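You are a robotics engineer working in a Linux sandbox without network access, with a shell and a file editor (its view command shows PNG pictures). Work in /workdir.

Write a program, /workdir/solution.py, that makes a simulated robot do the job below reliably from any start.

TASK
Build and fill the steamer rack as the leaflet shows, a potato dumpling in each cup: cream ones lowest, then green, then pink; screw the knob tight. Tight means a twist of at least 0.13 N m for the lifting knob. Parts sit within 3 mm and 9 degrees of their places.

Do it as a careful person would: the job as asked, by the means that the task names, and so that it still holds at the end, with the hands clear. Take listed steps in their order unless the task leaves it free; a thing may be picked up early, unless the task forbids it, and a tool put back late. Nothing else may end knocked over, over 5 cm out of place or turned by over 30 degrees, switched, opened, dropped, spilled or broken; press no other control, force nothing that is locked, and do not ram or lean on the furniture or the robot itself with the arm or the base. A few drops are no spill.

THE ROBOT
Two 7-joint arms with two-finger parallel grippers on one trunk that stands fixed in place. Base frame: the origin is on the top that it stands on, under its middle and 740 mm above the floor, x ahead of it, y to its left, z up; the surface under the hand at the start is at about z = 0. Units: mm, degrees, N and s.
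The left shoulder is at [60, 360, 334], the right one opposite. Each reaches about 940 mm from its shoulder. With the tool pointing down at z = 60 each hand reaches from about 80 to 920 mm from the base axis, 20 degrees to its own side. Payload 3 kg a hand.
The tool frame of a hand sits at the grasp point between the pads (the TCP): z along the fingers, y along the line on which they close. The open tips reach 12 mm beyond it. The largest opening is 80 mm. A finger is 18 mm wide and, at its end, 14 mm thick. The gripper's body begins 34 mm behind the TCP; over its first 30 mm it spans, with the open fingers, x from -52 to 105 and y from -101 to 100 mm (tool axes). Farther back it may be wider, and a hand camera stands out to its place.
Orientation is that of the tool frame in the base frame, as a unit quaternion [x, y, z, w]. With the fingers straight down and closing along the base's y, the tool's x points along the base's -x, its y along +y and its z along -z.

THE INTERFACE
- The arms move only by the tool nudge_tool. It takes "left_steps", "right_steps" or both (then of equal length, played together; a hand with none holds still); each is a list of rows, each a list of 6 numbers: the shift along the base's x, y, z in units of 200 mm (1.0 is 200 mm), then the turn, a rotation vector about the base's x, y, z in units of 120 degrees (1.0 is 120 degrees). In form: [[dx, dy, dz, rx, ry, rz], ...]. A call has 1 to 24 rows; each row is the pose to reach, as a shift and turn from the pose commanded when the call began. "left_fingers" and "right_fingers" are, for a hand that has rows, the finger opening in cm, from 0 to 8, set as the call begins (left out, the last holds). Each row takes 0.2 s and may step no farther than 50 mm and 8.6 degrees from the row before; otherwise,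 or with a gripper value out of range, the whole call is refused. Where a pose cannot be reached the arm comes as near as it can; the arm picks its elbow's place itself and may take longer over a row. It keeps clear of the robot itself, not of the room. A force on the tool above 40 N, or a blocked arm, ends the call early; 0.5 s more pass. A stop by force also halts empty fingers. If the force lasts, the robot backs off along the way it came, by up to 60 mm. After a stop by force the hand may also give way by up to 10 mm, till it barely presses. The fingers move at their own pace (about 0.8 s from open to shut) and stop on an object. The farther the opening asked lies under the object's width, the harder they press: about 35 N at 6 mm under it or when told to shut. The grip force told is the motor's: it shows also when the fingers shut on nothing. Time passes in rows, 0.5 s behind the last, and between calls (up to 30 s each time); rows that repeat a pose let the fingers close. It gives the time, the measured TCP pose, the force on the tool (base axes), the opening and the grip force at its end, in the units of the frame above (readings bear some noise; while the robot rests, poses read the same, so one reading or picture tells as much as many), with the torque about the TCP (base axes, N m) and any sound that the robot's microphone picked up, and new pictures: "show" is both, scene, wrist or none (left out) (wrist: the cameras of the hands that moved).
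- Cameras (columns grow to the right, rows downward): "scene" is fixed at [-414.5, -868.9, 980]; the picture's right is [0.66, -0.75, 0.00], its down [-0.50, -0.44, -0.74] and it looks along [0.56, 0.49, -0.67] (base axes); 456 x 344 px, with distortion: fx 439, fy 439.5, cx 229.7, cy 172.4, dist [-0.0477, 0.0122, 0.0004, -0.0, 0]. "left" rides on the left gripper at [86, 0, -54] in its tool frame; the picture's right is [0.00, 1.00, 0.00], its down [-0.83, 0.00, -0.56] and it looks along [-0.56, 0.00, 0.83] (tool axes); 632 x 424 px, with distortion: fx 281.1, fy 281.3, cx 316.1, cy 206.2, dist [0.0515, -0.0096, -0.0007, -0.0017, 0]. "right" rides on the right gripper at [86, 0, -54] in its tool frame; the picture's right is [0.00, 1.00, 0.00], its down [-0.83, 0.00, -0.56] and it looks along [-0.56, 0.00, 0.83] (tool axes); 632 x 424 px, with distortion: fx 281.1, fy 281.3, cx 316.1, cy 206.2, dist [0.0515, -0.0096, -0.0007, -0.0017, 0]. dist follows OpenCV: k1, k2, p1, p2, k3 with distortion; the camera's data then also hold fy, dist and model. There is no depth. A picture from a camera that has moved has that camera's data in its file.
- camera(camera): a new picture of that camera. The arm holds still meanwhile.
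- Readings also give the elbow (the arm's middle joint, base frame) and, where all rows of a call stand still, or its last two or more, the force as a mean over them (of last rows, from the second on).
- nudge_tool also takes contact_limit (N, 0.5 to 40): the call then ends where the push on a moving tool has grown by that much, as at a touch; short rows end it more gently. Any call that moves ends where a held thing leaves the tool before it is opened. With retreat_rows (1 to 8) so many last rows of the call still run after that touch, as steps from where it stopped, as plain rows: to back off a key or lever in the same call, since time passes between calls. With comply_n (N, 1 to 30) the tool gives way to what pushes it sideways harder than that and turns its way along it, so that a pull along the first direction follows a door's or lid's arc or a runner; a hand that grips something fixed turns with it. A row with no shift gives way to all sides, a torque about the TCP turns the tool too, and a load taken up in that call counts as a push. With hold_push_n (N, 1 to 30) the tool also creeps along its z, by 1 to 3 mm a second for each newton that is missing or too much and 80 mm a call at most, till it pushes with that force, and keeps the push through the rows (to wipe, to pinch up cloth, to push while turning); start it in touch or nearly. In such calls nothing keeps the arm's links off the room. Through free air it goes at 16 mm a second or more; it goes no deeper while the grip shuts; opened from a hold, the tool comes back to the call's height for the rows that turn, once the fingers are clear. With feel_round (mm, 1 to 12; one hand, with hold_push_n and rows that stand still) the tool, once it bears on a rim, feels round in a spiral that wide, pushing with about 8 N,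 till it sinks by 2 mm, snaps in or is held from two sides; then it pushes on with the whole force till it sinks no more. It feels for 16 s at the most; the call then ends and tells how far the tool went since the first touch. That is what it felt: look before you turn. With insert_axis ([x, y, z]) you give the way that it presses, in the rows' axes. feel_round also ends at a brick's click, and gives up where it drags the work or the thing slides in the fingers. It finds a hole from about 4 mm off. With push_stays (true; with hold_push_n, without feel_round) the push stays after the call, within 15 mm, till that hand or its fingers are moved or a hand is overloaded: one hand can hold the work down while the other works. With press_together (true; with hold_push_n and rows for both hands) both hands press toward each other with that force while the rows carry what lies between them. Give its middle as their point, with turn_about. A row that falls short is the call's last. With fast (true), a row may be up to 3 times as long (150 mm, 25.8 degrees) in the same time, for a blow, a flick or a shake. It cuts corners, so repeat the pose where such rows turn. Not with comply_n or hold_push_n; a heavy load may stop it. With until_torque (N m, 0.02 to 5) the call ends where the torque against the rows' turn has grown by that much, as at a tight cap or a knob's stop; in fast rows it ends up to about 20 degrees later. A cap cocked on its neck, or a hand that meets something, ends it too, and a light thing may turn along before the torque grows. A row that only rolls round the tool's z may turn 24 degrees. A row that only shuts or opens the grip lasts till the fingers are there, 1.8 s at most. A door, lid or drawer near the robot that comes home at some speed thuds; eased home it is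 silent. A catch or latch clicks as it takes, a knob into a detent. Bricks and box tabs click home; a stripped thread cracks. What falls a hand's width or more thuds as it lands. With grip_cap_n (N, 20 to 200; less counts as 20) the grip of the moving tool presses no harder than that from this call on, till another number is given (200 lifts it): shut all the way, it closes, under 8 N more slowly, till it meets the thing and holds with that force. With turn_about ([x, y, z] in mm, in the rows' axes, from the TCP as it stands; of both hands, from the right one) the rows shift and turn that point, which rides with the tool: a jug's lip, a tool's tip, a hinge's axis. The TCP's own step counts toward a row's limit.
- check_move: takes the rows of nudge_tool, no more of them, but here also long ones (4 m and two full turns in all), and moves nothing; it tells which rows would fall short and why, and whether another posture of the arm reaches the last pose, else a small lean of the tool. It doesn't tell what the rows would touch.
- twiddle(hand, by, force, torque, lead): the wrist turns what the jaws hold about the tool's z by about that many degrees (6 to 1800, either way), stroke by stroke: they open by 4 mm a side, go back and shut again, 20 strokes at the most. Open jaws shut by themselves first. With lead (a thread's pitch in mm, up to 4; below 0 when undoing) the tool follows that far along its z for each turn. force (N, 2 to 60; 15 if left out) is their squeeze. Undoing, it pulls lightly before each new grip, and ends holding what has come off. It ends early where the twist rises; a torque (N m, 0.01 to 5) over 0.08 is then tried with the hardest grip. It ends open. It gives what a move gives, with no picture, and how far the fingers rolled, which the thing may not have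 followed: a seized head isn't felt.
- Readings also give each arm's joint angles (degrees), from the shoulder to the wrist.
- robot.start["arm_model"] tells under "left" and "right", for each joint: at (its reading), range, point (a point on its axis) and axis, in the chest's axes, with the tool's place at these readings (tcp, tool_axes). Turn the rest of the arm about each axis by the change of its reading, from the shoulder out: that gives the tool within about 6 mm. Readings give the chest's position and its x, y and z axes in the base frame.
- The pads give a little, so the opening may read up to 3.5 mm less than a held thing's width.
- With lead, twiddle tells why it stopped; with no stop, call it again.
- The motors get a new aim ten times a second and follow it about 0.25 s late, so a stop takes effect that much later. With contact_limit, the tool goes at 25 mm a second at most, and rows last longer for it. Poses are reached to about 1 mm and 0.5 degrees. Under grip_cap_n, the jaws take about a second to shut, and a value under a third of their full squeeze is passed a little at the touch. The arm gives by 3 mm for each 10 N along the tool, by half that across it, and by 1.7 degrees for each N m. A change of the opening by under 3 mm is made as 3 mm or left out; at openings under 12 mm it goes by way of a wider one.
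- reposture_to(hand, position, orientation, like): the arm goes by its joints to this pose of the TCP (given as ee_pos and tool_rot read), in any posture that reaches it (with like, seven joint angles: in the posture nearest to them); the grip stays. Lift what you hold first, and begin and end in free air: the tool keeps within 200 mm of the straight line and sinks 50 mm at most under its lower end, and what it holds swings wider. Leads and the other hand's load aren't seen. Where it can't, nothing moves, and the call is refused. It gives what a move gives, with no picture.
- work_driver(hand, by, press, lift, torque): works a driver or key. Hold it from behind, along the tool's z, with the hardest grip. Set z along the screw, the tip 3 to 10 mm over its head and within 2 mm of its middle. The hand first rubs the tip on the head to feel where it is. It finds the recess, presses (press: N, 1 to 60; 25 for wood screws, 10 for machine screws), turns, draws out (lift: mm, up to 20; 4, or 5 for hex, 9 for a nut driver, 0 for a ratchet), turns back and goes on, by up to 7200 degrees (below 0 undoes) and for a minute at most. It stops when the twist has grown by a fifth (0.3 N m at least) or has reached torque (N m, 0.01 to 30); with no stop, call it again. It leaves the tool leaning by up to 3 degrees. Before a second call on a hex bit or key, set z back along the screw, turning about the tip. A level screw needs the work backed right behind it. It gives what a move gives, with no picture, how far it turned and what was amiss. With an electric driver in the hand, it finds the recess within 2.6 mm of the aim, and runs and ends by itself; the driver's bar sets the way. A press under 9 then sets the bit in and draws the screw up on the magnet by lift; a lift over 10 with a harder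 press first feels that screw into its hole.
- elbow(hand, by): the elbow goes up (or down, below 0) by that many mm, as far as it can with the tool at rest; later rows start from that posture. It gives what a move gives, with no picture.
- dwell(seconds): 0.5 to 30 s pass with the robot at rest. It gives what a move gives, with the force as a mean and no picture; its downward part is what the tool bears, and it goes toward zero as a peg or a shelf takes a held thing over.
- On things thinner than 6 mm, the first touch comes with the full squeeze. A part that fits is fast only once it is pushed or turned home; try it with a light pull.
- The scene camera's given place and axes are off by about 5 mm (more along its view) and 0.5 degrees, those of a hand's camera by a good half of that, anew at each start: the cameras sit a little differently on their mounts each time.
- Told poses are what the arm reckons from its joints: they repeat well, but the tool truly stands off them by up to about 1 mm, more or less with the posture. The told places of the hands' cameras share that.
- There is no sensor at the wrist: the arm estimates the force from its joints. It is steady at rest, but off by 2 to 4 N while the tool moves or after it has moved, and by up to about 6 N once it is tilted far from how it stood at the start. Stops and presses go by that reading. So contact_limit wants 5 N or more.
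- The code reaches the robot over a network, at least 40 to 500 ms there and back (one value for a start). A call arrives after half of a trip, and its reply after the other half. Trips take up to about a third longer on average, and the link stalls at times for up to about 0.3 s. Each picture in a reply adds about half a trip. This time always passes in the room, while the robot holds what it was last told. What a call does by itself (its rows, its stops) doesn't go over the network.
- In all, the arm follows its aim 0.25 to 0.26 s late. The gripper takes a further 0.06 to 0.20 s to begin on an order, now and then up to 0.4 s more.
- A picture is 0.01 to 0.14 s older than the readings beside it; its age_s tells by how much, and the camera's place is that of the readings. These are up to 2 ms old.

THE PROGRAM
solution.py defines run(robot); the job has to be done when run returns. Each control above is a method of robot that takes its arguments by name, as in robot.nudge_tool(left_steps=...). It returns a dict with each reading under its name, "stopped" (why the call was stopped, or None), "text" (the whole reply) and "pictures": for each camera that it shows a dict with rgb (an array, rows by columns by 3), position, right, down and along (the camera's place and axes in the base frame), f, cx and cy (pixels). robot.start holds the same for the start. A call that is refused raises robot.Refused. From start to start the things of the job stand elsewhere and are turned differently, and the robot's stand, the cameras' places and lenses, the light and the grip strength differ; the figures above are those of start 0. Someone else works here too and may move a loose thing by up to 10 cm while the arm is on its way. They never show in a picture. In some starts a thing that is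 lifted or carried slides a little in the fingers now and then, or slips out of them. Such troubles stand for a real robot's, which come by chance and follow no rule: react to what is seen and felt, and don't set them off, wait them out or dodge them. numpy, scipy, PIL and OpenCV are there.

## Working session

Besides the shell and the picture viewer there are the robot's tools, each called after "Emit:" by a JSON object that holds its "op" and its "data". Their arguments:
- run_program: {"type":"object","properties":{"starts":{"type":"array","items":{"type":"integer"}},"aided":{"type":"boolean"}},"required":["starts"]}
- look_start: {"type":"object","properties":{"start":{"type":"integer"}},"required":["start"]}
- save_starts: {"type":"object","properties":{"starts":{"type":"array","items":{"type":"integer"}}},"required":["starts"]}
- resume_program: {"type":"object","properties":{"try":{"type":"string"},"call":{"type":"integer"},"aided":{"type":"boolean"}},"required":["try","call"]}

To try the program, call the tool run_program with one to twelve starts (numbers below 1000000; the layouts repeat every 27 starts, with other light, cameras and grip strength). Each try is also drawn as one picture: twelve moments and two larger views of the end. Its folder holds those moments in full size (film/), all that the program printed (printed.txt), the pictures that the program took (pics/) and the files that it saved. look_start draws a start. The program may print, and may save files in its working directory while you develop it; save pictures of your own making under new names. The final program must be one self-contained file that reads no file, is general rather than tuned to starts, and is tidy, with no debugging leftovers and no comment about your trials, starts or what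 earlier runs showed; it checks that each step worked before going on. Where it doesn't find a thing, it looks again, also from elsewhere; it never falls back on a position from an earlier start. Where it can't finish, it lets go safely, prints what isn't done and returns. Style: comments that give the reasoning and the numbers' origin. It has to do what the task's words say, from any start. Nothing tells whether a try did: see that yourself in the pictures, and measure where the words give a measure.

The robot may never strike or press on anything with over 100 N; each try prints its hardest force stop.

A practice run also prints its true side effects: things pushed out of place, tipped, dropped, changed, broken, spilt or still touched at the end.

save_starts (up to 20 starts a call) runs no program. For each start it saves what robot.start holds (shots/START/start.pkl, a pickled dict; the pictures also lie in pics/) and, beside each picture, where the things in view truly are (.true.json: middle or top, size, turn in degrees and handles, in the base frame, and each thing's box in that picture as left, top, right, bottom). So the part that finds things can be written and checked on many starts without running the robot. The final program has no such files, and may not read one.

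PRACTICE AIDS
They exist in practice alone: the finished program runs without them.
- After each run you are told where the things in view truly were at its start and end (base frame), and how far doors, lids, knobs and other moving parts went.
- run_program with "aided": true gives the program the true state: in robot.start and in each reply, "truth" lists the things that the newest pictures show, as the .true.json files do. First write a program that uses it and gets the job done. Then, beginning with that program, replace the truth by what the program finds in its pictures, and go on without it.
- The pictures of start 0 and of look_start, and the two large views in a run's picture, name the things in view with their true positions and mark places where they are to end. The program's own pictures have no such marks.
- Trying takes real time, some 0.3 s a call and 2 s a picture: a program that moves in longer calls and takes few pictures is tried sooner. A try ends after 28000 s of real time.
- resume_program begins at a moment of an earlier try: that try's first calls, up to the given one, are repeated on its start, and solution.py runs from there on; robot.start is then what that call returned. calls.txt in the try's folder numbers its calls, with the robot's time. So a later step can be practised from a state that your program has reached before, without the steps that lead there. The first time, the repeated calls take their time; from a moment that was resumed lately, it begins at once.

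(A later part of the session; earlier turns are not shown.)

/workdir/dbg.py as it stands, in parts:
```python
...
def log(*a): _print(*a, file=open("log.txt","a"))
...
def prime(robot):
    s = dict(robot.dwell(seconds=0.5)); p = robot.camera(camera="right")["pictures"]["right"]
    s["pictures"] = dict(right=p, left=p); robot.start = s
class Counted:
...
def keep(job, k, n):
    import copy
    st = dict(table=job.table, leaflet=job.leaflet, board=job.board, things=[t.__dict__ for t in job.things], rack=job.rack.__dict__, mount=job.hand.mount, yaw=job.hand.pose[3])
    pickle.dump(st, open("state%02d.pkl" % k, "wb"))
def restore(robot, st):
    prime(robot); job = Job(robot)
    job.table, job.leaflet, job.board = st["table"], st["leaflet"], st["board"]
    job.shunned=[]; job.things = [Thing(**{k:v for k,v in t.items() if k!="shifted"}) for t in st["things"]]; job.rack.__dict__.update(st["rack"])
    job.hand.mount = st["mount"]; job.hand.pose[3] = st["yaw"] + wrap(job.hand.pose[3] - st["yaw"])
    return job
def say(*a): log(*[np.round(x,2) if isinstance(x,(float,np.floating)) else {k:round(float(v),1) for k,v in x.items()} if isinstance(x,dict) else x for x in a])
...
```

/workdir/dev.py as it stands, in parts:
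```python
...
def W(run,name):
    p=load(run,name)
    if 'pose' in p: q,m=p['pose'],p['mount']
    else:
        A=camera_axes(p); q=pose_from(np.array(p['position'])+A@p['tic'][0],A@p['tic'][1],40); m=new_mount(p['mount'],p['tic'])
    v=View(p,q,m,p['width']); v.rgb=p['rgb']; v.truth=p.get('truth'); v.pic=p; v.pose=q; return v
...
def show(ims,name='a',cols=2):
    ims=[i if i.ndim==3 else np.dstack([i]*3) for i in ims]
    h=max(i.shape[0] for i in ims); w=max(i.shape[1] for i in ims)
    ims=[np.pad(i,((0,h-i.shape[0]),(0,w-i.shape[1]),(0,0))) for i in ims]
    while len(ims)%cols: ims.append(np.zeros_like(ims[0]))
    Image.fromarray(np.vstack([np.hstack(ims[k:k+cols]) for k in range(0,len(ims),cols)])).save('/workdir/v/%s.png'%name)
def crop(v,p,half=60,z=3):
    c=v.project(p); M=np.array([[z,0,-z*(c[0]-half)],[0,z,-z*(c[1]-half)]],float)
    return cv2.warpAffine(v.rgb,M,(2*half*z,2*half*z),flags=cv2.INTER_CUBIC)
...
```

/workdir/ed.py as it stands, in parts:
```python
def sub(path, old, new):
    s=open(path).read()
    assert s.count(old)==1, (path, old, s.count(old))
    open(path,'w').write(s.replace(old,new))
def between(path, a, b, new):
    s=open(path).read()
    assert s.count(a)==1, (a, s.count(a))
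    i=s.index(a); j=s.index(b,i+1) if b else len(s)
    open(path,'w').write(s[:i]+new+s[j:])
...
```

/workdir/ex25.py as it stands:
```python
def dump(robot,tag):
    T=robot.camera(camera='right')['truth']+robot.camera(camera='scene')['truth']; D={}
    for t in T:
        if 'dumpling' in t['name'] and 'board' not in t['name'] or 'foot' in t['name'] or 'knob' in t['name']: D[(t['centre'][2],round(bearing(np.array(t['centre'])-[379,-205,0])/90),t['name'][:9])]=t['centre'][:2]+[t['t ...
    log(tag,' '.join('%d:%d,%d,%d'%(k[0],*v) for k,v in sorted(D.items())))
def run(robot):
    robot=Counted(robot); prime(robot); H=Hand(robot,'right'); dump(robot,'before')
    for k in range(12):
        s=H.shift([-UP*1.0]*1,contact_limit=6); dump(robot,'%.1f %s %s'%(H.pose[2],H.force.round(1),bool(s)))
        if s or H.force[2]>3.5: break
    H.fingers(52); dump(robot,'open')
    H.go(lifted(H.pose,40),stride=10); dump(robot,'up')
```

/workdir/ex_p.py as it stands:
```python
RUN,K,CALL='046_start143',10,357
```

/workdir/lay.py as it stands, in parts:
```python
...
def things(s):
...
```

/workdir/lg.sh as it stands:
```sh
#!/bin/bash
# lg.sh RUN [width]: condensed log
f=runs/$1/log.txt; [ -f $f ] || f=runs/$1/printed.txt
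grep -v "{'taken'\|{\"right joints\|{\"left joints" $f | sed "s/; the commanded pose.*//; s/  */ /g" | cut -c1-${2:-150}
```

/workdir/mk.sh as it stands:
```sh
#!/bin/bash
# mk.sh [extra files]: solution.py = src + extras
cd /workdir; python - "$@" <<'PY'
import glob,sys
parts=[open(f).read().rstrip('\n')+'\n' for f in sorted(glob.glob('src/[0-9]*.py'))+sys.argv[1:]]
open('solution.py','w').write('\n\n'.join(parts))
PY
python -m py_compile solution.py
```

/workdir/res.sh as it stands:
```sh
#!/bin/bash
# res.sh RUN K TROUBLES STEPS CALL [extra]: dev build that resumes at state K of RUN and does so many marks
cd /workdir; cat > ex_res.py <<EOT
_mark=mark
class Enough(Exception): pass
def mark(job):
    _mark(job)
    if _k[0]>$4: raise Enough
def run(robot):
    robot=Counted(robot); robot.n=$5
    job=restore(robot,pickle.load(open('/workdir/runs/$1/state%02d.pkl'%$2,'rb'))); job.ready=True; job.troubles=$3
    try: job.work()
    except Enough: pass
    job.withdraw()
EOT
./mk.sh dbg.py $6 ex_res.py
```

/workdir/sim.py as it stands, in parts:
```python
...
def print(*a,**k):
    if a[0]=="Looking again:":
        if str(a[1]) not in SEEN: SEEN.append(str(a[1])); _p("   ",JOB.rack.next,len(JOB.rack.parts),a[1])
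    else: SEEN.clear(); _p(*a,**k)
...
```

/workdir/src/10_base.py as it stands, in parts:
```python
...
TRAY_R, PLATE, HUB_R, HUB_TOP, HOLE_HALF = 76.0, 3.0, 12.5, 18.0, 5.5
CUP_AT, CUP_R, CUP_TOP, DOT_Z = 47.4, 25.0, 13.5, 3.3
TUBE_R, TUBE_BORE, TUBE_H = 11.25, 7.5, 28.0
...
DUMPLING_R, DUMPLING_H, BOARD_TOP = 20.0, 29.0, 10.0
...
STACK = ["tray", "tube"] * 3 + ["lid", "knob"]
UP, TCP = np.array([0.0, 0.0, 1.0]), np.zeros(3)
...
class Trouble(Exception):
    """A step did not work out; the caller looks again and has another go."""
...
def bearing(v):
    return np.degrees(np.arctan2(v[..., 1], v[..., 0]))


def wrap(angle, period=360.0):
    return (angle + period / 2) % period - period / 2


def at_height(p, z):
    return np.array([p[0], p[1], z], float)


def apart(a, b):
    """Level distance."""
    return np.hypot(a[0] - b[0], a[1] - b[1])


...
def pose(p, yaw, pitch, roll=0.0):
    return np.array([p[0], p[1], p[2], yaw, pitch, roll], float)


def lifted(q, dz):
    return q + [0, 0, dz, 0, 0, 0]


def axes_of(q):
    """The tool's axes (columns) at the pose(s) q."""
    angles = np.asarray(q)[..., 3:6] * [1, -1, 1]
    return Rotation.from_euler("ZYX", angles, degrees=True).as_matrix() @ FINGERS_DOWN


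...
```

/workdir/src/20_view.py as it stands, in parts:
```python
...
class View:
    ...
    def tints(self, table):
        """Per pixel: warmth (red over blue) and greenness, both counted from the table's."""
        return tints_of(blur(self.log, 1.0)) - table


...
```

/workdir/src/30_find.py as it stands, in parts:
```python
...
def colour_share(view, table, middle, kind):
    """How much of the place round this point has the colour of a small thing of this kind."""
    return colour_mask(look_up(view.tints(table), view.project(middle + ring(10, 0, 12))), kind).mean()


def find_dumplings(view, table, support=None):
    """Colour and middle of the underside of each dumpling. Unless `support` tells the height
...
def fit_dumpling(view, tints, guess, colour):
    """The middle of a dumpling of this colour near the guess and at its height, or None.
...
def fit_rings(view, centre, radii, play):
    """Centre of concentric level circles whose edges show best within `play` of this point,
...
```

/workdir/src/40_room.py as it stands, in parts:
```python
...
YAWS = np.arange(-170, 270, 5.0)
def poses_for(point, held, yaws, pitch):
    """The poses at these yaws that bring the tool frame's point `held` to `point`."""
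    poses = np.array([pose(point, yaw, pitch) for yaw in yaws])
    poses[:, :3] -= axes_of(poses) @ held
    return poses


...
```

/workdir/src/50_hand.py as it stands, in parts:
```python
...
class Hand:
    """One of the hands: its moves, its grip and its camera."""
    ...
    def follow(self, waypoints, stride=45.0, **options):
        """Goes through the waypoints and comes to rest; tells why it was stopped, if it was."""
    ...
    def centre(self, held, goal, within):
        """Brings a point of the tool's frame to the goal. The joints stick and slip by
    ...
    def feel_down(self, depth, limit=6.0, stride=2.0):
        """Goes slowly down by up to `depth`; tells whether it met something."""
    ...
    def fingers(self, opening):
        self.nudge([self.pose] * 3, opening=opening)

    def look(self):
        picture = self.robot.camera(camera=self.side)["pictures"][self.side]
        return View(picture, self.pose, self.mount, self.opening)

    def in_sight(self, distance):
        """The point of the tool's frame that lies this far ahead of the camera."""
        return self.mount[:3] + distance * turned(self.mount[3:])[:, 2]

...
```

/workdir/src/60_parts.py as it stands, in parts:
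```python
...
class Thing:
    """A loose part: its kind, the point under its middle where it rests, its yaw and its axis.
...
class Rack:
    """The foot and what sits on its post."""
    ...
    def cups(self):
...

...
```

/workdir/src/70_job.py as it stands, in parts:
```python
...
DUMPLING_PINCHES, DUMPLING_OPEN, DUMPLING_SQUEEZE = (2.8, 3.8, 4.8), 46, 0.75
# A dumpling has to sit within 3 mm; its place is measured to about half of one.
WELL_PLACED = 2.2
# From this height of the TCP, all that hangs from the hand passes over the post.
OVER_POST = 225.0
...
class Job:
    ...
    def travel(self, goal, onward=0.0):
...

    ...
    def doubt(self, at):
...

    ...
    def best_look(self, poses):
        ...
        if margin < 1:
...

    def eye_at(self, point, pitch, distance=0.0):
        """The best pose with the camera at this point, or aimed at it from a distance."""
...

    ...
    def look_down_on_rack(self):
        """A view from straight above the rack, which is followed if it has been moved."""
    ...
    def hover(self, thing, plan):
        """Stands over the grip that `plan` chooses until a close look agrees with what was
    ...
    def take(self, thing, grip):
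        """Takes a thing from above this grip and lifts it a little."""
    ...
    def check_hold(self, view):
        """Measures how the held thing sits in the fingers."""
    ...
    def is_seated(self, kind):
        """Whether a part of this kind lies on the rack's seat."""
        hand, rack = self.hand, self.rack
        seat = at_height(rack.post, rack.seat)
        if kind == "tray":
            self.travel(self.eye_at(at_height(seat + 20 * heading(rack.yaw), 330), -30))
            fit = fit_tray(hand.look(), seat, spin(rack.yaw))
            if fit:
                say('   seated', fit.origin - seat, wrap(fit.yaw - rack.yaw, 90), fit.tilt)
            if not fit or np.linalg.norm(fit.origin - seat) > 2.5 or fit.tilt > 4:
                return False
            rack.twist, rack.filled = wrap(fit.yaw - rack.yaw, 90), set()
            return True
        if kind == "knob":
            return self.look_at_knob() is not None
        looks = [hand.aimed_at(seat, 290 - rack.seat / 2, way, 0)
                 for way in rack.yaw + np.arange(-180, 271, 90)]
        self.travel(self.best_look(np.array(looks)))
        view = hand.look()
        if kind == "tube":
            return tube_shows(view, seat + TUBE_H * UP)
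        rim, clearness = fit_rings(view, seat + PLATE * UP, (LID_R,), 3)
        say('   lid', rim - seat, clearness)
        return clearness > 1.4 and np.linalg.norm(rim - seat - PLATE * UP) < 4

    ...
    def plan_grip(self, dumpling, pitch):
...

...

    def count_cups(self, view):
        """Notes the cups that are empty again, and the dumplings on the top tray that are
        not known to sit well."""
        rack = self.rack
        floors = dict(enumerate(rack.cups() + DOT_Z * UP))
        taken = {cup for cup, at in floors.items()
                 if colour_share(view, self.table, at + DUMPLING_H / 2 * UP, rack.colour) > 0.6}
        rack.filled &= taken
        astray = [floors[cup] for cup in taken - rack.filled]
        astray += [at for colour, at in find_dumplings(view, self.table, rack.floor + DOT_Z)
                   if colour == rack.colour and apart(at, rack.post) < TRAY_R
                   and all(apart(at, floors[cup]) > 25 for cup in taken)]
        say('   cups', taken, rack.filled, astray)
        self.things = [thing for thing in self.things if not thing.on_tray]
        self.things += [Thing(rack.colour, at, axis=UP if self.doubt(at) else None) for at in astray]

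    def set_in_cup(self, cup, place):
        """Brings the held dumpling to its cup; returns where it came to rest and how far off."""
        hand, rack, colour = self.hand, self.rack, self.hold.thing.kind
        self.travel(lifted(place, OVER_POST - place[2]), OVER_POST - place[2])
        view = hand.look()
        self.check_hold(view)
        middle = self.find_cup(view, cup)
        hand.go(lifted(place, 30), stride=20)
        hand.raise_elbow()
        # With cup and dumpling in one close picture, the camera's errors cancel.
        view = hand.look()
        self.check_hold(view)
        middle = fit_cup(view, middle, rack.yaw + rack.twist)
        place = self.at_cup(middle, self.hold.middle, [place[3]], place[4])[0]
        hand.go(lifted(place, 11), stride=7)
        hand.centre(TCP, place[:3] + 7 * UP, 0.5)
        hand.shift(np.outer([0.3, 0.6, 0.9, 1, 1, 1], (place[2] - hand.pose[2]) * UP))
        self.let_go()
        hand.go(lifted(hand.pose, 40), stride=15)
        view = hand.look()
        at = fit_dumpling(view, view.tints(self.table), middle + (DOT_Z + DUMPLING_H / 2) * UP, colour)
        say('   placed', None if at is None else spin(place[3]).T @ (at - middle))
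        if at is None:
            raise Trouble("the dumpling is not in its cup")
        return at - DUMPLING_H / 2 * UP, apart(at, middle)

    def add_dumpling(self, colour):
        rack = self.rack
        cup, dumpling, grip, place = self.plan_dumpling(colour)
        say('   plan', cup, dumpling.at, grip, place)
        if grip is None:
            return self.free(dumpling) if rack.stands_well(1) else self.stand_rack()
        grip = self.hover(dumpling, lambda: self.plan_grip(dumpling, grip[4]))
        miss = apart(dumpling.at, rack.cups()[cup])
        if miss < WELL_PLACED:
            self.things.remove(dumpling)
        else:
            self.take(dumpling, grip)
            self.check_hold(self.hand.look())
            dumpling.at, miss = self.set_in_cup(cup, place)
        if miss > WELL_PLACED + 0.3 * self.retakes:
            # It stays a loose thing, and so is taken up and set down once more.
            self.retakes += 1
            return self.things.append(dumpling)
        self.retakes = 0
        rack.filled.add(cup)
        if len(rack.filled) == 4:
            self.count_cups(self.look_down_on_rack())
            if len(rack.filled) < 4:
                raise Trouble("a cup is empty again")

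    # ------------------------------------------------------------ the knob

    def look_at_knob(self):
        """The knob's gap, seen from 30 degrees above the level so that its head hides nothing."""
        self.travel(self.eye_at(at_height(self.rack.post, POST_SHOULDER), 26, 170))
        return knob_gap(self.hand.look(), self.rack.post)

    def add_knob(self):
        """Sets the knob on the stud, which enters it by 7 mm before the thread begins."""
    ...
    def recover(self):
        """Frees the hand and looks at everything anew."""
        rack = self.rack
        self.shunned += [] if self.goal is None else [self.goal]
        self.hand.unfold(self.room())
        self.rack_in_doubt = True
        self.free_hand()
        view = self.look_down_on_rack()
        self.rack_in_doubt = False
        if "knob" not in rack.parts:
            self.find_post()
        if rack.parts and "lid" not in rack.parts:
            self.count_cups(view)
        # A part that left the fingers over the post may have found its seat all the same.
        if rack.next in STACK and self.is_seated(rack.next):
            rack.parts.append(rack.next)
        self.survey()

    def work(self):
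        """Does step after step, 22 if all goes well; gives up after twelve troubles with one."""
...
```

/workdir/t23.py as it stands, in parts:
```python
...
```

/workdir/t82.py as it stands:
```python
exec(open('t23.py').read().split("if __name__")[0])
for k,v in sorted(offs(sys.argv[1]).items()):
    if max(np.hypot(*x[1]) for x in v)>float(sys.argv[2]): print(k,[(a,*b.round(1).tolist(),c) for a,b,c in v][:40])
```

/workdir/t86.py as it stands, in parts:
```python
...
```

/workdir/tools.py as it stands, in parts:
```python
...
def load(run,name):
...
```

View /workdir/v/a.png

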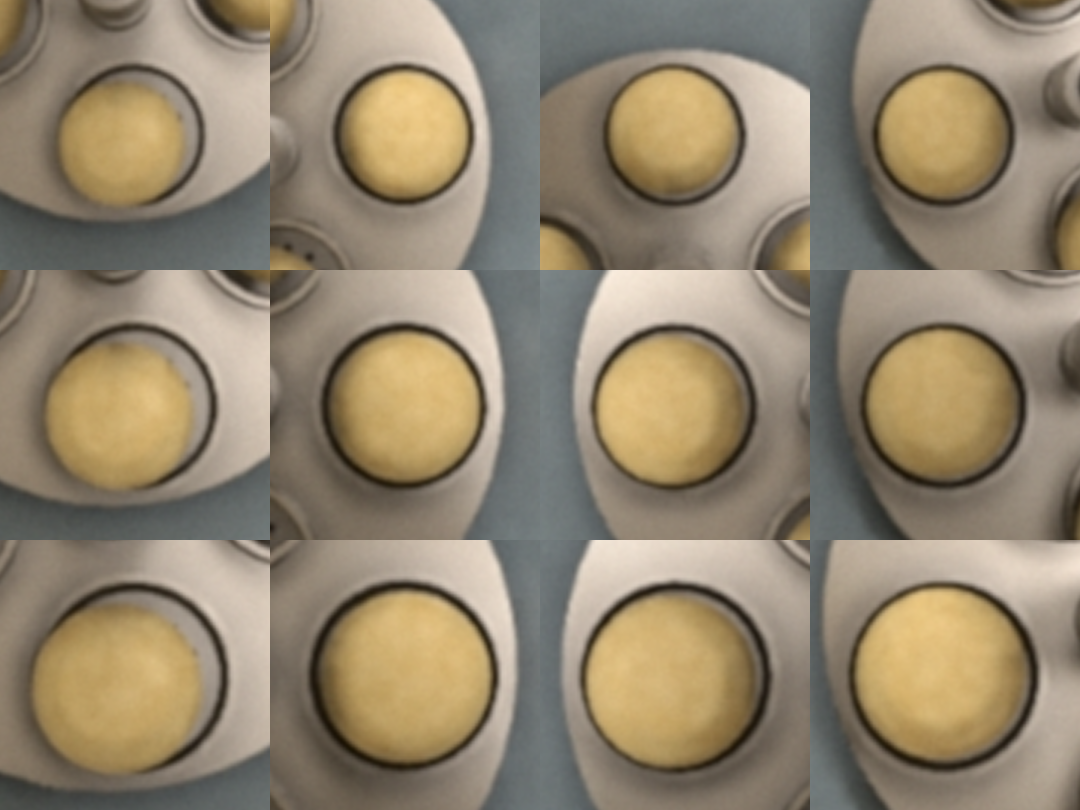

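```bash
cd /workdir && rm -rf src_050 && cp -r src src_050 && cat ed.py && python - <<'E'
from ed import *
between(J,'''    def count_cups(self, view):''','''    def set_in_cup(''','''    def sits_well(self, cup):
        """Whether the dumpling lies in the middle of this cup's rim, seen from straight above."""
        rack, middle = self.rack, self.rack.cups()[cup]
        self.travel(self.eye_at(at_height(middle, 310), -34))
        view = self.hand.look()
        rim, _ = fit_rings(view, middle + CUP_TOP * UP, (CUP_BORE, CUP_R), 4)
        at = fit_dumpling(view, view.tints(self.table), middle + (DOT_Z + DUMPLING_H / 2) * UP, rack.colour)
        say('   in cup', cup, rim - middle, _, None if at is None else apart(at, rim), view.name)
        return (3.0 if at is None else apart(at, rim)) < WELL_PLACED + 0.2 * self.retakes

    def count_cups(self, view):
        """Notes which cups of the top tray are well filled. Its other dumplings count as loose,
        and so are taken up and set down anew; one that fell may have knocked its neighbours."""
        rack = self.rack
        floors = dict(enumerate(rack.cups() + DOT_Z * UP))
        taken = {cup for cup, at in floors.items()
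                 if colour_share(view, self.table, at + DUMPLING_H / 2 * UP, rack.colour) > 0.6}
        if len(rack.filled) == 4 and not taken:
            raise Trouble("something covers the cups")
        rack.filled &= taken
        astray = [floors[cup] for cup in taken - rack.filled]
        astray += [at for colour, at in find_dumplings(view, self.table, rack.floor + DOT_Z)
                   if colour == rack.colour and apart(at, rack.post) < TRAY_R
                   and all(apart(at, floors[cup]) > 25 for cup in taken)]
        say('   cups', taken, rack.filled, astray)
        self.things = [thing for thing in self.things if not thing.on_tray]
        self.things += [Thing(rack.colour, at, axis=UP if self.doubt(at) else None) for at in astray]
        for cup in [cup for cup in sorted(rack.filled) if not self.sits_well(cup)]:
            rack.filled.remove(cup)
            self.things.append(Thing(rack.colour, floors[cup]))
            self.retakes += 1

''')
sub(J,'''        """Brings the held dumpling to its cup; returns where it came to rest and how far off."""
        hand, rack, colour''','''        hand, rack, colour''')
sub(J,'''            raise Trouble("the dumpling is not in its cup")
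        return at - DUMPLING_H / 2 * UP, apart(at, middle)
''','''            raise Trouble("the dumpling is not in its cup")
        rack.filled.add(cup)
''')
between(J,'''        grip = self.hover(dumpling, lambda: self.plan_grip(dumpling, grip[4]))''','''    # ------------------------------------------------------------ the knob''','''        self.take(dumpling, self.hover(dumpling, lambda: self.plan_grip(dumpling, grip[4])))
        self.check_hold(self.hand.look())
        self.set_in_cup(cup, place)
        if len(rack.filled) == 4:
            self.count_cups(self.look_down_on_rack())

''')
sub(J,'''            rack.twist, rack.filled = wrap(fit.yaw - rack.yaw, 90), set()
''','''            rack.twist, rack.filled, self.retakes = wrap(fit.yaw - rack.yaw, 90), set(), 0
''')
sub(J,'''        if rack.parts and "lid" not in rack.parts:
            self.count_cups(view)
        # A part that left the fingers over the post may have found its seat all the same.
        if rack.next in STACK and self.is_seated(rack.next):
            rack.parts.append(rack.next)
''','''        # A part that left the fingers over the post may have found its seat all the same.
        if rack.next in STACK and self.is_seated(rack.next):
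            rack.parts.append(rack.next)
        elif rack.parts and "lid" not in rack.parts:
            self.count_cups(view)
''')
sub(J,'''# A dumpling has to sit within 3 mm; its place is measured to about half of one.
''','''# A dumpling has to sit within 3 mm; its place is measured to about half of one.
# With each one that is set down anew, a little more is allowed.
''')
sub(B,'CUP_AT, CUP_R, CUP_TOP, DOT_Z = 47.4, 25.0, 13.5, 3.3','CUP_AT, CUP_R, CUP_BORE, CUP_TOP, DOT_Z = 47.4, 25.0, 23.0, 13.5, 3.3')
E
grep -n "CUP_R\b" src/*.py | head; grep -n "count_cups" src_044/70_job.py src_mid/70_job.py | head; sed -n '/def recover/,/self.survey()/p' src_044/70_job.py; ./res.sh 046_start143 10 1 4 357
```

```text
def sub(path, old, new):
    s=open(path).read()
    assert s.count(old)==1, (path, old, s.count(old))
    open(path,'w').write(s.replace(old,new))
def between(path, a, b, new):
    s=open(path).read()
    assert s.count(a)==1, (a, s.count(a))
    i=s.index(a); j=s.index(b,i+1) if b else len(s)
    open(path,'w').write(s[:i]+new+s[j:])
B,V,F,R,H,P,J=['/workdir/src/'+n+'.py' for n in ('10_base','20_view','30_find','40_room','50_hand','60_parts','70_job')]
src/10_base.py:25:CUP_AT, CUP_R, CUP_BORE, CUP_TOP, DOT_Z = 47.4, 25.0, 23.0, 13.5, 3.3
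src/70_job.py:799:        rim, _ = fit_rings(view, middle + CUP_TOP * UP, (CUP_BORE, CUP_R), 4)
src_044/70_job.py:616:    def count_cups(self, view):
src_044/70_job.py:675:            self.count_cups(self.look_down_on_rack())
src_044/70_job.py:785:            self.count_cups(view)
src_mid/70_job.py:616:    def count_cups(self, view):
src_mid/70_job.py:675:            self.count_cups(self.look_down_on_rack())
src_mid/70_job.py:785:            self.count_cups(view)
    def recover(self):
        """Frees the hand and looks at everything anew."""
        rack = self.rack
        self.shunned += [] if self.goal is None else [self.goal]
        self.rack_in_doubt = True
        self.free_hand()
        view = self.look_down_on_rack()
        self.rack_in_doubt = False
        self.survey()
```

Emit:
{"op": "resume_program", "data": {"try": "046_start143", "call": 357, "aided": true}}

```text
start 143: the program ran to its end; ended at 954 s after 202 calls; force stops 0; side effects: none; picture: runs/052_start143/film.png
truly, at the start (base frame, mm): steamer foot middle [343.0, -200.0, 94.0], turned -98.0 degrees; plain dumpling middle [202.0, -554.0, 25.0], turned -110.0 degrees; plain dumpling middle [337.0, -602.0, 25.0], turned -110.0 degrees; plain dumpling middle [270.0, -578.0, 25.0], turned -110.0 degrees; plain dumpling middle [248.0, -426.0, 25.0], turned -110.0 degrees; steamer tray middle [275.0, -20.0, 9.0], turned -82.0 degrees; spacer tube middle [191.0, -141.0, 14.0], turned -116.0 degrees; spinach dumpling middle [360.0, -538.0, 25.0], turned -110.0 degrees; spinach dumpling middle [406.0, -410.0, 25.0], turned -110.0 degrees; spinach dumpling middle [225.0, -490.0, 25.0], turned -110.0 degrees; spinach dumpling middle [293.0, -514.0, 25.0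], turned -110.0 degrees; steamer tray middle [460.0, -10.0, 9.0], turned -104.0 degrees; spacer tube middle [192.0, -208.0, 14.0], turned -99.0 degrees; beet dumpling middle [316.0, -450.0, 25.0], turned -110.0 degrees; beet dumpling middle [383.0, -474.0, 25.0], turned -110.0 degrees; beet dumpling middle [271.0, -362.0, 25.0], turned -110.0 degrees
truly, at the end (base frame, mm): steamer foot middle [354.0, -178.0, 94.0], turned -58.0 degrees; plain dumpling middle [344.0, -225.0, 42.0], turned -120.0 degrees; plain dumpling middle [307.0, -167.0, 42.0], turned 172.0 degrees; steamer tray middle [354.0, -178.0, 33.0], turned -147.0 degrees; spacer tube middle [191.0, -141.0, 14.0], turned -116.0 degrees; spinach dumpling middle [400.0, -184.0, 88.0], turned -93.0 degrees; spinach dumpling middle [406.0, -410.0, 25.0], turned -110.0 degrees; spinach dumpling middle [225.0, -490.0, 25.0], turned -110.0 degrees; spinach dumpling middle [293.0, -514.0, 25.0], turned -110.0 degrees; steamer tray middle [354.0, -178.0, 79.0], turned -143.0 degrees; spacer tube middle [354.0, -178.0, 102.0], turned -138.0 degrees; beet dumpling middle [316.0, -450.0, 25.0], turned -110.0 degrees; beet dumpling middle [383.0, -474.0, 25.0], turned -110.0 degrees; beet dumpling middle [271.0, -362.0, 25.0], turned -110.0 degrees; beet dumpling middle [339.0, -386.0, 25.0], turned -110.0 degrees; steamer tray middle [245.0, 200.0, 9.0], turned -84.0 degrees
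```

```bash
cd /workdir && ./lg.sh 052_start143 170 | head -50; python t82.py 052_start143 0 2>&1 | cut -c1-330 | head -5
```

```text
 post [0.1 0.1 0. ] -0.8
 cups {0, 1, 2, 3} {0, 1, 2, 3} []
 in cup 0 [ 0.34 -0.05 -10.19] 1.61 4.46 006
 in cup 1 [ 0.14 -0.86 -16.77] 1.96 0.21 007
 in cup 2 [ 1.33 -0.33 -12.75] 1.94 2.1 008
 in cup 3 [ 0.51 0.2 -14.17] 1.95 1.81 009
 lumps knob 0.8 1.0 [ 528. -534. 0.]
# 0 cream call 395 pic 12 t 668.7 cpu 8
 inspected knob [ 529.94 -531.65 13.9 ] [ 1.94 2.35 -2.1 ] 0.0 3.03 013 014 015
 margins [7.89]
 plan 0 [ 364.36 -131.23 27.3 ] [ 363.87 -131.58 53.38 35. -25. 0. ] [ 363.87 -131.58 53.38 35. -25. 0. ]
 seen cream [ 368.92 -129.82 27.3 ] [4.56 1.41 0. ] 0.0
 loose 36.85 37.4 0.4
 grip [ 368.43 -130.17 53.38 35. -25. 0. ] [0.37 0.17 0.22] 36.5 1.0
 in hand [-0.76 -0.78 0. ] [0. 0. 0.]
 in hand [ 0.01 -0.08 0. ] [0. 0. 0.]
 dots [-0.1 -0.37 3.3 ]
 in hand [0.01 0.03 0. ] [0. 0. 0.]
 low dots 5 [-0.13 0.08 0. ]
 placed [ 0.42 0.39 17.8 ]
 cups {0, 1, 2, 3} {0, 1, 2, 3} []
 in cup 0 [ -0.54 -0.12 -15.41] 1.95 0.29 022
 in cup 1 [ 0.28 -0.77 -16.75] 1.93 0.16 023
 in cup 2 [ 1.43 -0.55 -12.83] 1.94 1.79 024
 in cup 3 [ 0.78 -0.03 -14.09] 1.97 1.88 025
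# 1 tray call 460 pic 25 t 778.6 cpu 16
 post [-0.2 -0.1 0. ] 4.03
 seen tray [460.08 -9.88 0.08] [0.61 1.71 0.08] -14.32
 seen tray [460.23 -10.17 -0.05] [ 0.15 -0.29 -0.05] -14.3
 grip [460.97 -7.26 22. 75.7 -45. 0. ] [-0.27 -0.24 0.3 ] 24.5 21.9
 in hand [ 0.01 0.13 -0.04] [-0.1 -0.05 -0.07]
 lowest [ 355.2 -175.84 95.34 35.8 -44.93 0.12] 3
 in hand [-0. 0.01 0.03] [ 0.02 -0.06 0.01]
 in hand [ 0. -0. -0.03] [-0.01 0.04 0. ]
 stud [array([ 0.46, -0.45, 189. ])] [ -0.96 -0.46 177.28]
 in hand [-0.1 -0.06 -0.11] [-0.19 0.21 0.83]
 wiggled None [ 0.08 0.13 167.57] [ 3.3 0.3 -0.5]
 lowered None [-0.22 0.13 73.57] [ 2. -0.2 0.4]
 seated [-0.44 0.52 0.08] 1.08 0.05
# 2 tube call 504 pic 35 t 848.3 cpu 19
 rings [ 0.52 1.8 -6.85] 2.09 0.65
 seen tube [ 191.92 -207.13 28. ] [ 1.2 0.37 28. ] 0.0
 grip [ 189.42 -202.8 23. 120. -38. 0. ] [ 0.28 0.1 -0.1 ] 21.8 21.4
 rings 2.03
 in hand [ 0.55 -0.22 0.37] [0. 0. 0.]
 lowest [ 354.57 -172.56 110.53 79.75 -38.45 -0.31] 0
 rings 2.06
 in hand [-0.11 -0.03 0.74] [0. 0. 0.]
 rings 2.05
 in hand [0.06 0.06 0. ] [0. 0. 0.]
(1, np.int64(0)) [('001', 0.7, -1.8, 0), ('002', 0.7, -1.8, 0), ('003', 0.7, -1.8, 0), ('004', 0.7, -1.8, 0), ('005', 0.7, -1.8, 0), ('006', 0.7, -1.8, 0), ('007', 0.7, -1.8, 0), ('008', 0.7, -1.8, 0), ('009', 0.7, -1.8, 0), ('010', 0.7, -1.8, 0), ('011', 0.7, -1.8, 0), ('012', 0.7, -1.8, 0), ('013', 0.7, -1.8, 0), ('014', 0.7, 
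(1, np.int64(1)) [('001', -0.2, -1.3, 0), ('002', -0.2, -1.3, 0), ('003', -0.2, -1.3, 0), ('004', -0.2, -1.3, 0), ('005', -0.2, -1.3, 0), ('006', -0.2, -1.3, 0), ('007', -0.2, -1.3, 0), ('008', -0.2, -1.3, 0), ('009', -0.2, -1.3, 0), ('010', -0.2, -1.3, 0), ('011', -0.2, -1.3, 0), ('012', -0.2, -1.3, 0), ('013', -0.2, -1.3, 0), 
(1, np.int64(2)) [('001', 3.3, 0.8, 0), ('002', 3.3, 0.8, 0), ('003', 3.3, 0.8, 0), ('004', 3.3, 0.8, 0), ('005', 3.3, 0.8, 0), ('006', 3.3, 0.8, 0), ('007', 3.3, 0.8, 0), ('008', 3.3, 0.8, 0), ('009', 3.3, 0.8, 0), ('010', 3.3, 0.8, 0), ('011', 3.3, 0.8, 0), ('012', 3.3, 0.8, 0), ('013', 3.3, 0.8, 0), ('014', 3.3, 0.8, 0), ('01
(1, np.int64(3)) [('001', -0.8, -0.7, 180), ('002', -0.8, -0.7, 180), ('003', -0.8, -0.7, 180), ('004', -0.8, -0.7, 180), ('005', -0.8, -0.7, 180), ('006', -0.8, -0.7, 180), ('007', -0.8, -0.7, 180), ('008', -0.8, -0.7, 180), ('009', -0.8, -0.7, 180), ('010', -0.8, -0.7, 180), ('011', -0.8, -0.7, 180), ('012', -0.8, -0.7, 180), 
(2, np.int64(1)) [('046', -0.9, 0.6, 0)]
```

```bash
cd /workdir && cat > ex27.py <<'E'
def run(robot):
    robot=Counted(robot); robot.n=CALL
    job=restore(robot,pickle.load(open('/workdir/runs/%s/state%02d.pkl'%(RUN,K),'rb'))); job.ready=True
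    keep(job,0,0); hand=job.hand
    for cup,c in enumerate(job.rack.cups()):
        for pitch in (35,):
            looks=np.vstack([poses_for(c+20*UP,hand.in_sight(d),YAWS,pitch) for d in (130,150,170)]); looks=looks[looks[:,2]>45]
            try:
                job.travel(job.best_look(looks)); v=job.hand.look('s%d'%(cup)); log(cup,job.hand.pose)
            except Trouble as t: log(cup,t)
E
echo "RUN,K,CALL='046_start143',10,357" > ex_p.py; ./mk.sh dbg.py ex_p.py ex27.py
```

```text
(no output)
```

Emit:
{"op": "resume_program", "data": {"try": "046_start143", "call": 357, "aided": true}}

```text
start 143: the program ran to its end; ended at 668 s after 21 calls; force stops 0; side effects: none; picture: runs/053_start143/film.png
truly, at the start (base frame, mm): steamer foot middle [343.0, -200.0, 94.0], turned -98.0 degrees; plain dumpling middle [202.0, -554.0, 25.0], turned -110.0 degrees; plain dumpling middle [337.0, -602.0, 25.0], turned -110.0 degrees; plain dumpling middle [270.0, -578.0, 25.0], turned -110.0 degrees; plain dumpling middle [248.0, -426.0, 25.0], turned -110.0 degrees; steamer tray middle [275.0, -20.0, 9.0], turned -82.0 degrees; spacer tube middle [191.0, -141.0, 14.0], turned -116.0 degrees; spinach dumpling middle [360.0, -538.0, 25.0], turned -110.0 degrees; spinach dumpling middle [406.0, -410.0, 25.0], turned -110.0 degrees; spinach dumpling middle [225.0, -490.0, 25.0], turned -110.0 degrees; spinach dumpling middle [293.0, -514.0, 25.0], turned -110.0 degrees; steamer tray middle [460.0, -10.0, 9.0], turned -104.0 degrees; spacer tube middle [192.0, -208.0, 14.0], turned -99.0 degrees; beet dumpling middle [316.0, -450.0, 25.0], turned -110.0 degrees; beet dumpling middle [383.0, -474.0, 25.0], turned -110.0 degrees; beet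 dumpling middle [271.0, -362.0, 25.0], turned -110.0 degrees
truly, at the end (base frame, mm): steamer foot middle [354.0, -178.0, 94.0], turned -58.0 degrees; plain dumpling middle [344.0, -225.0, 42.0], turned -120.0 degrees; plain dumpling middle [368.0, -130.0, 42.0], turned 30.0 degrees; plain dumpling middle [307.0, -167.0, 42.0], turned 172.0 degrees; plain dumpling middle [400.0, -189.0, 42.0], turned -106.0 degrees; steamer tray middle [354.0, -177.0, 33.0], turned -148.0 degrees; spacer tube middle [191.0, -141.0, 14.0], turned -116.0 degrees; spinach dumpling middle [360.0, -538.0, 25.0], turned -110.0 degrees; spinach dumpling middle [406.0, -410.0, 25.0], turned -110.0 degrees; spinach dumpling middle [225.0, -490.0, 25.0], turned -110.0 degrees; spinach dumpling middle [293.0, -514.0, 25.0], turned -110.0 degrees; steamer tray middle [460.0, -10.0, 9.0], turned -104.0 degrees; spacer tube middle [192.0, -208.0, 14.0], turned -99.0 degrees; beet dumpling middle [316.0, -450.0, 25.0], turned -110.0 degrees; beet dumpling middle [383.0, -474.0, 25.0], turned -110.0 degrees; beet dumpling middle [271.0, -362.0, 25.0], turned -110.0 degrees
```

```bash
cd /workdir && cat runs/053_start143/log.txt | cut -c1-100; python - <<'E'
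exec(open('dev.py').read())
run='053_start143'; st=pickle.load(open('runs/%s/state00.pkl'%run,'rb')); rack=Rack(); rack.__dict__.update(st['rack']); ims=[]
for k,cup in enumerate(rack.cups()):
    if not os.path.exists('runs/%s/s%d.pkl'%(run,k)): continue
    v=W(run,'s%d'%k); ims.append(crop(v,cup+20*UP,65,4))
    print(k,[(t['centre'],t['tilt'],t['size']) for t in v.truth if 'plain' in t['name'] and apart(t['centre'],cup)<10])
show(ims,cols=2)
E
```

```text
0 [ 412.5  -157.4   108.4   149.57   34.8     0.19]
1 [ 292.5  -155.2    93.    -44.69   34.81   -0.17]
2 [ 351.2  -240.8    93.8   109.99   35.1    -0.  ]
3 [ 395.   -224.1   100.9    79.91   35.13   -0.13]
0 [([368.0, -130.0, 42.0], 0, [40.0, 38.0, 29.0])]
1 [([307.0, -167.0, 42.0], 180, [40.0, 38.0, 29.0])]
2 [([344.0, -225.0, 42.0], 0, [40.0, 38.0, 29.0])]
3 [([400.0, -189.0, 42.0], 0, [40.0, 38.0, 29.0])]
```

View /workdir/v/a.png

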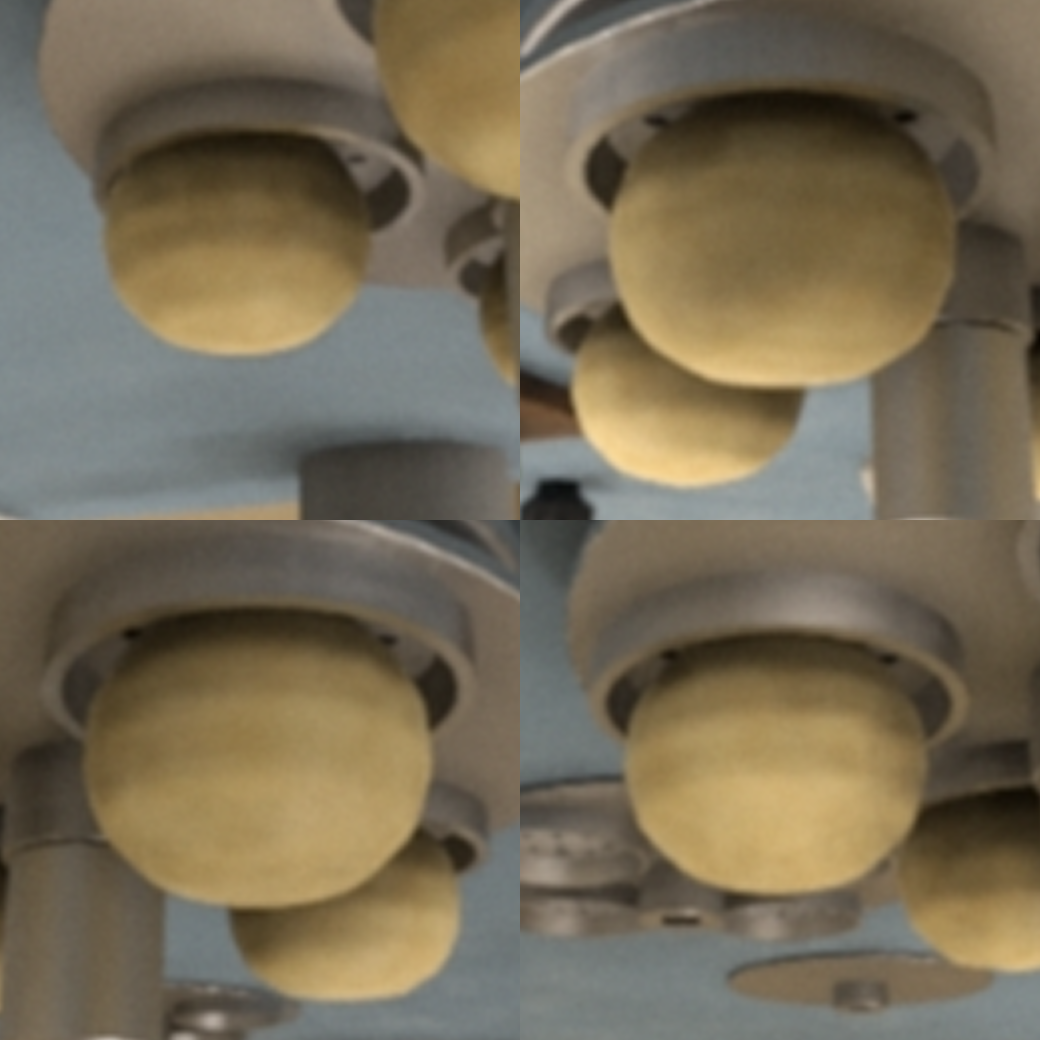

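```bash
cd /workdir && sed -n '799,806p' runs/043_start111/calls.txt | cut -c1-330; python - <<'E'
s=open('ex25.py').read().split('def run')[0]+'''def run(robot):
    robot=Counted(robot); prime(robot); H=Hand(robot,'right'); dump(robot,'now %s %s'%(H.pose,H.force))
'''
open('ex28.py','w').write(s)
E
./mk.sh dbg.py ex28.py; python t86.py 043_start111 | cut -c1-200 | head -20
```

```text
799 1194.2 s nudge_tool
800 1195.4 s nudge_tool
801 1196.6 s nudge_tool
802 1199.0 s nudge_tool
803 1200.4 s nudge_tool
804 1200.5 s check_move
805 1203.1 s nudge_tool
806 1204.1 s elbow
043_start111 ['knob [  0.43   0.08 182.  ]']
    -3 t 1195.4 [ 378.6 -205.2  217.9] w 35.0 29.6 F [0.7 0.6 0.4]
    -2 t 1196.6 [ 378.6 -205.4  213.9] w 35.0 29.6 F [0.5 0.9 0.1]
    -1 t 1199.0 [ 379.1 -205.1  203.1] w 35.0 30.0 F [0.3 0.3 2.2]
    0 t 1200.4 [ 379.1 -205.1  203. ] w 52.1 0.0 F [-0.7  1.3  1.4]
    2 t 1203.1 [ 384.2 -253.6  245.9] w 52.1 0.0 F [-0.8  1.3  1.3]
    3 t 1204.1 [ 384.2 -253.6  245.9] w 52.1 0.0 F [-0.3  1.8  0.8]
    150 [('foot', [379.0, -205.0, 94.0], -64.0, 0)]
    151 [('foot', [379.0, -205.0, 94.0], -64.0, 0)]
    152 [('foot', [379.0, -205.0, 94.0], -64.0, 0)]
```

Emit:
{"op": "resume_program", "data": {"try": "043_start111", "call": 802, "aided": true}}

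```text
start 111: the program ran to its end; ended at 1200 s after 4 calls; force stops 0; side effects: steam knob is still touched; picture: runs/054_start111/film.png
truly, at the start (base frame, mm): steamer foot middle [379.0, -217.0, 94.0], turned -109.0 degrees; plain dumpling middle [255.0, -604.0, 25.0], turned -72.0 degrees; plain dumpling middle [392.0, -561.0, 25.0], turned -72.0 degrees; plain dumpling middle [324.0, -583.0, 25.0], turned -72.0 degrees; plain dumpling middle [214.0, -475.0, 25.0], turned -72.0 degrees; spinach dumpling middle [372.0, -496.0, 25.0], turned -72.0 degrees; spinach dumpling middle [330.0, -366.0, 25.0], turned -72.0 degrees; spinach dumpling middle [235.0, -540.0, 25.0], turned -72.0 degrees; spinach dumpling middle [303.0, -518.0, 25.0], turned -72.0 degrees; steamer tray middle [463.0, -27.0, 9.0], turned -95.0 degrees; beet dumpling middle [282.0, -453.0, 25.0], turned -72.0 degrees; beet dumpling middle [351.0, -431.0, 25.0], turned -72.0 degrees; beet dumpling middle [193.0, -410.0, 25.0], turned -72.0 degrees; beet dumpling middle [262.0, -388.0, 25.0], turned -72.0 degrees; steamer tray middle [243.0, 205.0, 9.0], turned -88.0 degrees; spacer tube middle [243.0, -264.0, 14.0], turned -109.0 degrees
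truly, at the end (base frame, mm): steamer foot middle [379.0, -205.0, 94.0], turned -64.0 degrees; plain dumpling middle [366.0, -254.0, 42.0], turned -114.0 degrees; steamer tray middle [379.0, -205.0, 79.0], turned -152.0 degrees; spinach dumpling middle [365.0, -250.0, 88.0], turned -98.0 degrees; steamer tray middle [379.0, -205.0, 33.0], turned -154.0 degrees; beet dumpling middle [364.0, -250.0, 133.0], turned -120.0 degrees; beet dumpling middle [423.0, -221.0, 134.0], turned -65.0 degrees; steamer tray middle [379.0, -206.0, 125.0], turned -64.0 degrees; drip cover middle [379.0, -206.0, 169.0], turned -155.0 degrees; lifting knob middle [379.0, -205.0, 196.0], turned 84.0 degrees; steamer leaflet middle [713.0, -262.0, 133.0], turned -91.0 degrees; dumpling board middle [293.0, -485.0, 5.0], turned -72.0 degrees
```

```bash
cd /workdir && cat runs/054_start111/log.txt | cut -c1-300; python t82.py 043_start111 2.5 2>&1 | python -c "
import sys,re
for l in sys.stdin:
    it=re.findall(r\"\('(\d+)', ([-\d.]+), ([-\d.]+), (\d+)\)\",l); out=[];last=None
    for a in it:
        if a[1:]!=last: out.append(a)
        last=a[1:]
    print(l[:18],out)
" | cut -c1-300; ./lg.sh 043_start111 | tail -22
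```

```text
now [ 379.2  -205.1   203.2    59.33    0.09   -0.31] [ 0.2 -0.2  1.8] 42:366,-254,0 88:365,-250,0 94:379,-205,0 133:364,-250,0 134:423,-221,0 196:379,-205,0
(1, np.int64(0)) [ [('044', '-0.8', '1.5', '0'), ('047', '2.4', '-3.2', '0'), ('060', '2.4', '-4.2', '0'), ('065', '2.4', '-3.2', '0')]
(1, np.int64(2)) [ [('039', '-0.2', '0.5', '0'), ('047', '0.6', '3.2', '0')]
(3, np.int64(0)) [ [('129', '-0.8', '-0.6', '0'), ('139', '-0.8', '0.4', '0'), ('152', '-2.8', '1.4', '0'), ('156', '-2.5', '1.2', '0')]
(3, np.int64(1)) [ [('124', '-0.4', '-0.8', '0'), ('139', '-0.4', '0.2', '0'), ('152', '-2.4', '1.2', '0'), ('156', '-2.2', '0.5', '0')]
(3, np.int64(3)) [ [('139', '0.4', '0.8', '0'), ('152', '-2.6', '1.8', '0'), ('156', '-1.8', '1.5', '0')]
 square 2.97
 in hand [ 0. -0.3 0. ] [-0. 0. -0.]
 wiggled None [ 0.6 0.02 167.7 ] [-0.9 1.7 0.1]
 lowered None [ 0.43 -0.06 162.8 ] [0.4 3.4 1. ]
 lid [-0.84 -0.65 3.67] 1.73
# 22 knob call 787 pic 149 t 1176.1 cpu 85
 seen knob [466.55 -19.85 0. ] [ 0.41 -0.6 0. ] 0.0
 grip [466.55 -19.85 21. 70. 0. 0. ] [0.05 0.25 0.1 ] 35.0 30.0
 in hand [ 0.06 -0.01 0. ] [0. 0. 0.]
 knob [ 0.43 0.08 182. ]
# 23 twist call 803 pic 151 t 1200.4 cpu 86
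 gap [4.38 4.66 4.98 5.26 5.49 4.54 4.83 5.07 6.49 7.08] 0.95
 lid [ 0. -0.45 165. ] 1.87
 twiddled [ 0.32 0.25 197.9 -44.41 0.47 0.07] None 1000.0 7
 lid [ -0.39 0.69 165.34] 1.77
 twiddled [ 0.61 -0.44 195.4 -45.03 -0.11 -0.04] None 1000.0 7
 lid [ 0.15 -0.15 165. ] 1.72
 ! 826 twiddle 1389.6 {'stopped': 'the twist at the wrist rose to the torque asked for'}
 twiddled [ 1.26 -0.09 195.4 49.54 -0.19 -0.42] the twist at the wrist rose to the torque asked for 212.0 4
 ! 827 twiddle 1402.5 {'stopped': 'the twist at the wrist rose to the torque asked for'}
 last the twist at the wrist rose to the torque asked for 1.0 2
 gap [-3.18 -2.93 -2.66 -2.35 -2.02 -1.88 -1.61 -1.4 -1.06 -0.79] 0.92
```

Emit:
{"op": "resume_program", "data": {"try": "043_start111", "call": 803, "aided": true}}

```text
start 111: the program ran to its end; ended at 1202 s after 4 calls; force stops 0; side effects: none; picture: runs/055_start111/film.png
truly, at the start (base frame, mm): steamer foot middle [379.0, -217.0, 94.0], turned -109.0 degrees; plain dumpling middle [255.0, -604.0, 25.0], turned -72.0 degrees; plain dumpling middle [392.0, -561.0, 25.0], turned -72.0 degrees; plain dumpling middle [324.0, -583.0, 25.0], turned -72.0 degrees; plain dumpling middle [214.0, -475.0, 25.0], turned -72.0 degrees; spinach dumpling middle [372.0, -496.0, 25.0], turned -72.0 degrees; spinach dumpling middle [330.0, -366.0, 25.0], turned -72.0 degrees; spinach dumpling middle [235.0, -540.0, 25.0], turned -72.0 degrees; spinach dumpling middle [303.0, -518.0, 25.0], turned -72.0 degrees; steamer tray middle [463.0, -27.0, 9.0], turned -95.0 degrees; beet dumpling middle [282.0, -453.0, 25.0], turned -72.0 degrees; beet dumpling middle [351.0, -431.0, 25.0], turned -72.0 degrees; beet dumpling middle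 [193.0, -410.0, 25.0], turned -72.0 degrees; beet dumpling middle [262.0, -388.0, 25.0], turned -72.0 degrees; steamer tray middle [243.0, 205.0, 9.0], turned -88.0 degrees; spacer tube middle [243.0, -264.0, 14.0], turned -109.0 degrees
truly, at the end (base frame, mm): steamer foot middle [379.0, -205.0, 94.0], turned -64.0 degrees; plain dumpling middle [366.0, -254.0, 42.0], turned -114.0 degrees; steamer tray middle [379.0, -205.0, 79.0], turned -152.0 degrees; spinach dumpling middle [364.0, -250.0, 88.0], turned -98.0 degrees; steamer tray middle [379.0, -205.0, 33.0], turned -154.0 degrees; beet dumpling middle [333.0, -189.0, 133.0], turned 49.0 degrees; beet dumpling middle [361.0, -249.0, 134.0], turned -120.0 degrees; beet dumpling middle [421.0, -220.0, 134.0], turned -65.0 degrees; steamer tray middle [379.0, -206.0, 125.0], turned -64.0 degrees; drip cover middle [379.0, -206.0, 169.0], turned -154.0 degrees; lifting knob middle [379.0, -205.0, 196.0], turned 82.0 degrees; steamer leaflet middle [713.0, -262.0, 133.0], turned -91.0 degrees; dumpling board middle [293.0, -485.0, 5.0], turned -72.0 degrees
```

```bash
cd /workdir && cat > ex29.py <<'E'
def state(robot):
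    T=robot.camera(camera='scene')['truth']+robot.camera(camera='right')['truth']+robot.camera(camera='left')['truth']; D={}
    for t in T:
        if 'dumpling' in t['name'] and 'board' not in t['name']: D[(round(t['centre'][2]/46),round(bearing(np.array(t['centre'])-[379,-205,0])/90)%4)]=np.array(t['centre'][:2])
        if 'foot' in t['name']: D['foot']=np.array(t['centre'][:2])
        if 'knob' in t['name']: D['knob']=np.array([*t['centre'],t['tilt'],t['yaw']])
    return D
def diff(a,b): return ' '.join('%s:%s'%(k,(b[k]-a[k]).astype(int)) for k in b if k in a and k!='knob' and abs(b[k]-a[k]).max()>0)
def run(robot):
    robot=Counted(robot); prime(robot); H=Hand(robot,'right'); top=H.pose.copy(); log(top)
    for mode,dx,dy in PLAN:
        a=state(robot); goal=top[:3]+axes_of(top)@[dx,dy,0]
        H.centre(TCP,goal,0.2)
        if mode=='full': s=H.feel_down(14)
        elif mode=='drop': s=H.feel_down(5.3)
        elif mode=='half': s=H.feel_down(8.5)
        b=state(robot); off=axes_of(top).T@(H.pose[:3]-top[:3]); F=H.force
        H.fingers(52); c=state(robot)
        log(mode,dx,dy,s,off.round(1),F,'knob',b['knob'],c['knob'],'| down',diff(a,b),'| open',diff(b,c))
        if c['knob'][2]>198: break
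        H.centre(TCP,np.r_[379.1,-205.1,203.1],0.25); H.fingers(0); d=state(robot)
        s=H.follow([lifted(H.pose,11)],stride=2,contact_limit=6); e=state(robot)
        log('      shut',diff(c,d),'| up',diff(d,e),s,e['knob'],H.opening)
        if s: break
        top=H.pose.copy()
E
echo "PLAN=[('full',0,0),('full',0,0),('full',0.6,0),('full',-0.6,0),('full',0,0.6),('full',0,-0.6),('drop',0,0),('drop',0.6,0),('drop',0,0.6),('drop',-0.6,-0.6)]" > ex_p.py; ./mk.sh dbg.py ex_p.py ex29.py
```

```text
(no output)
```

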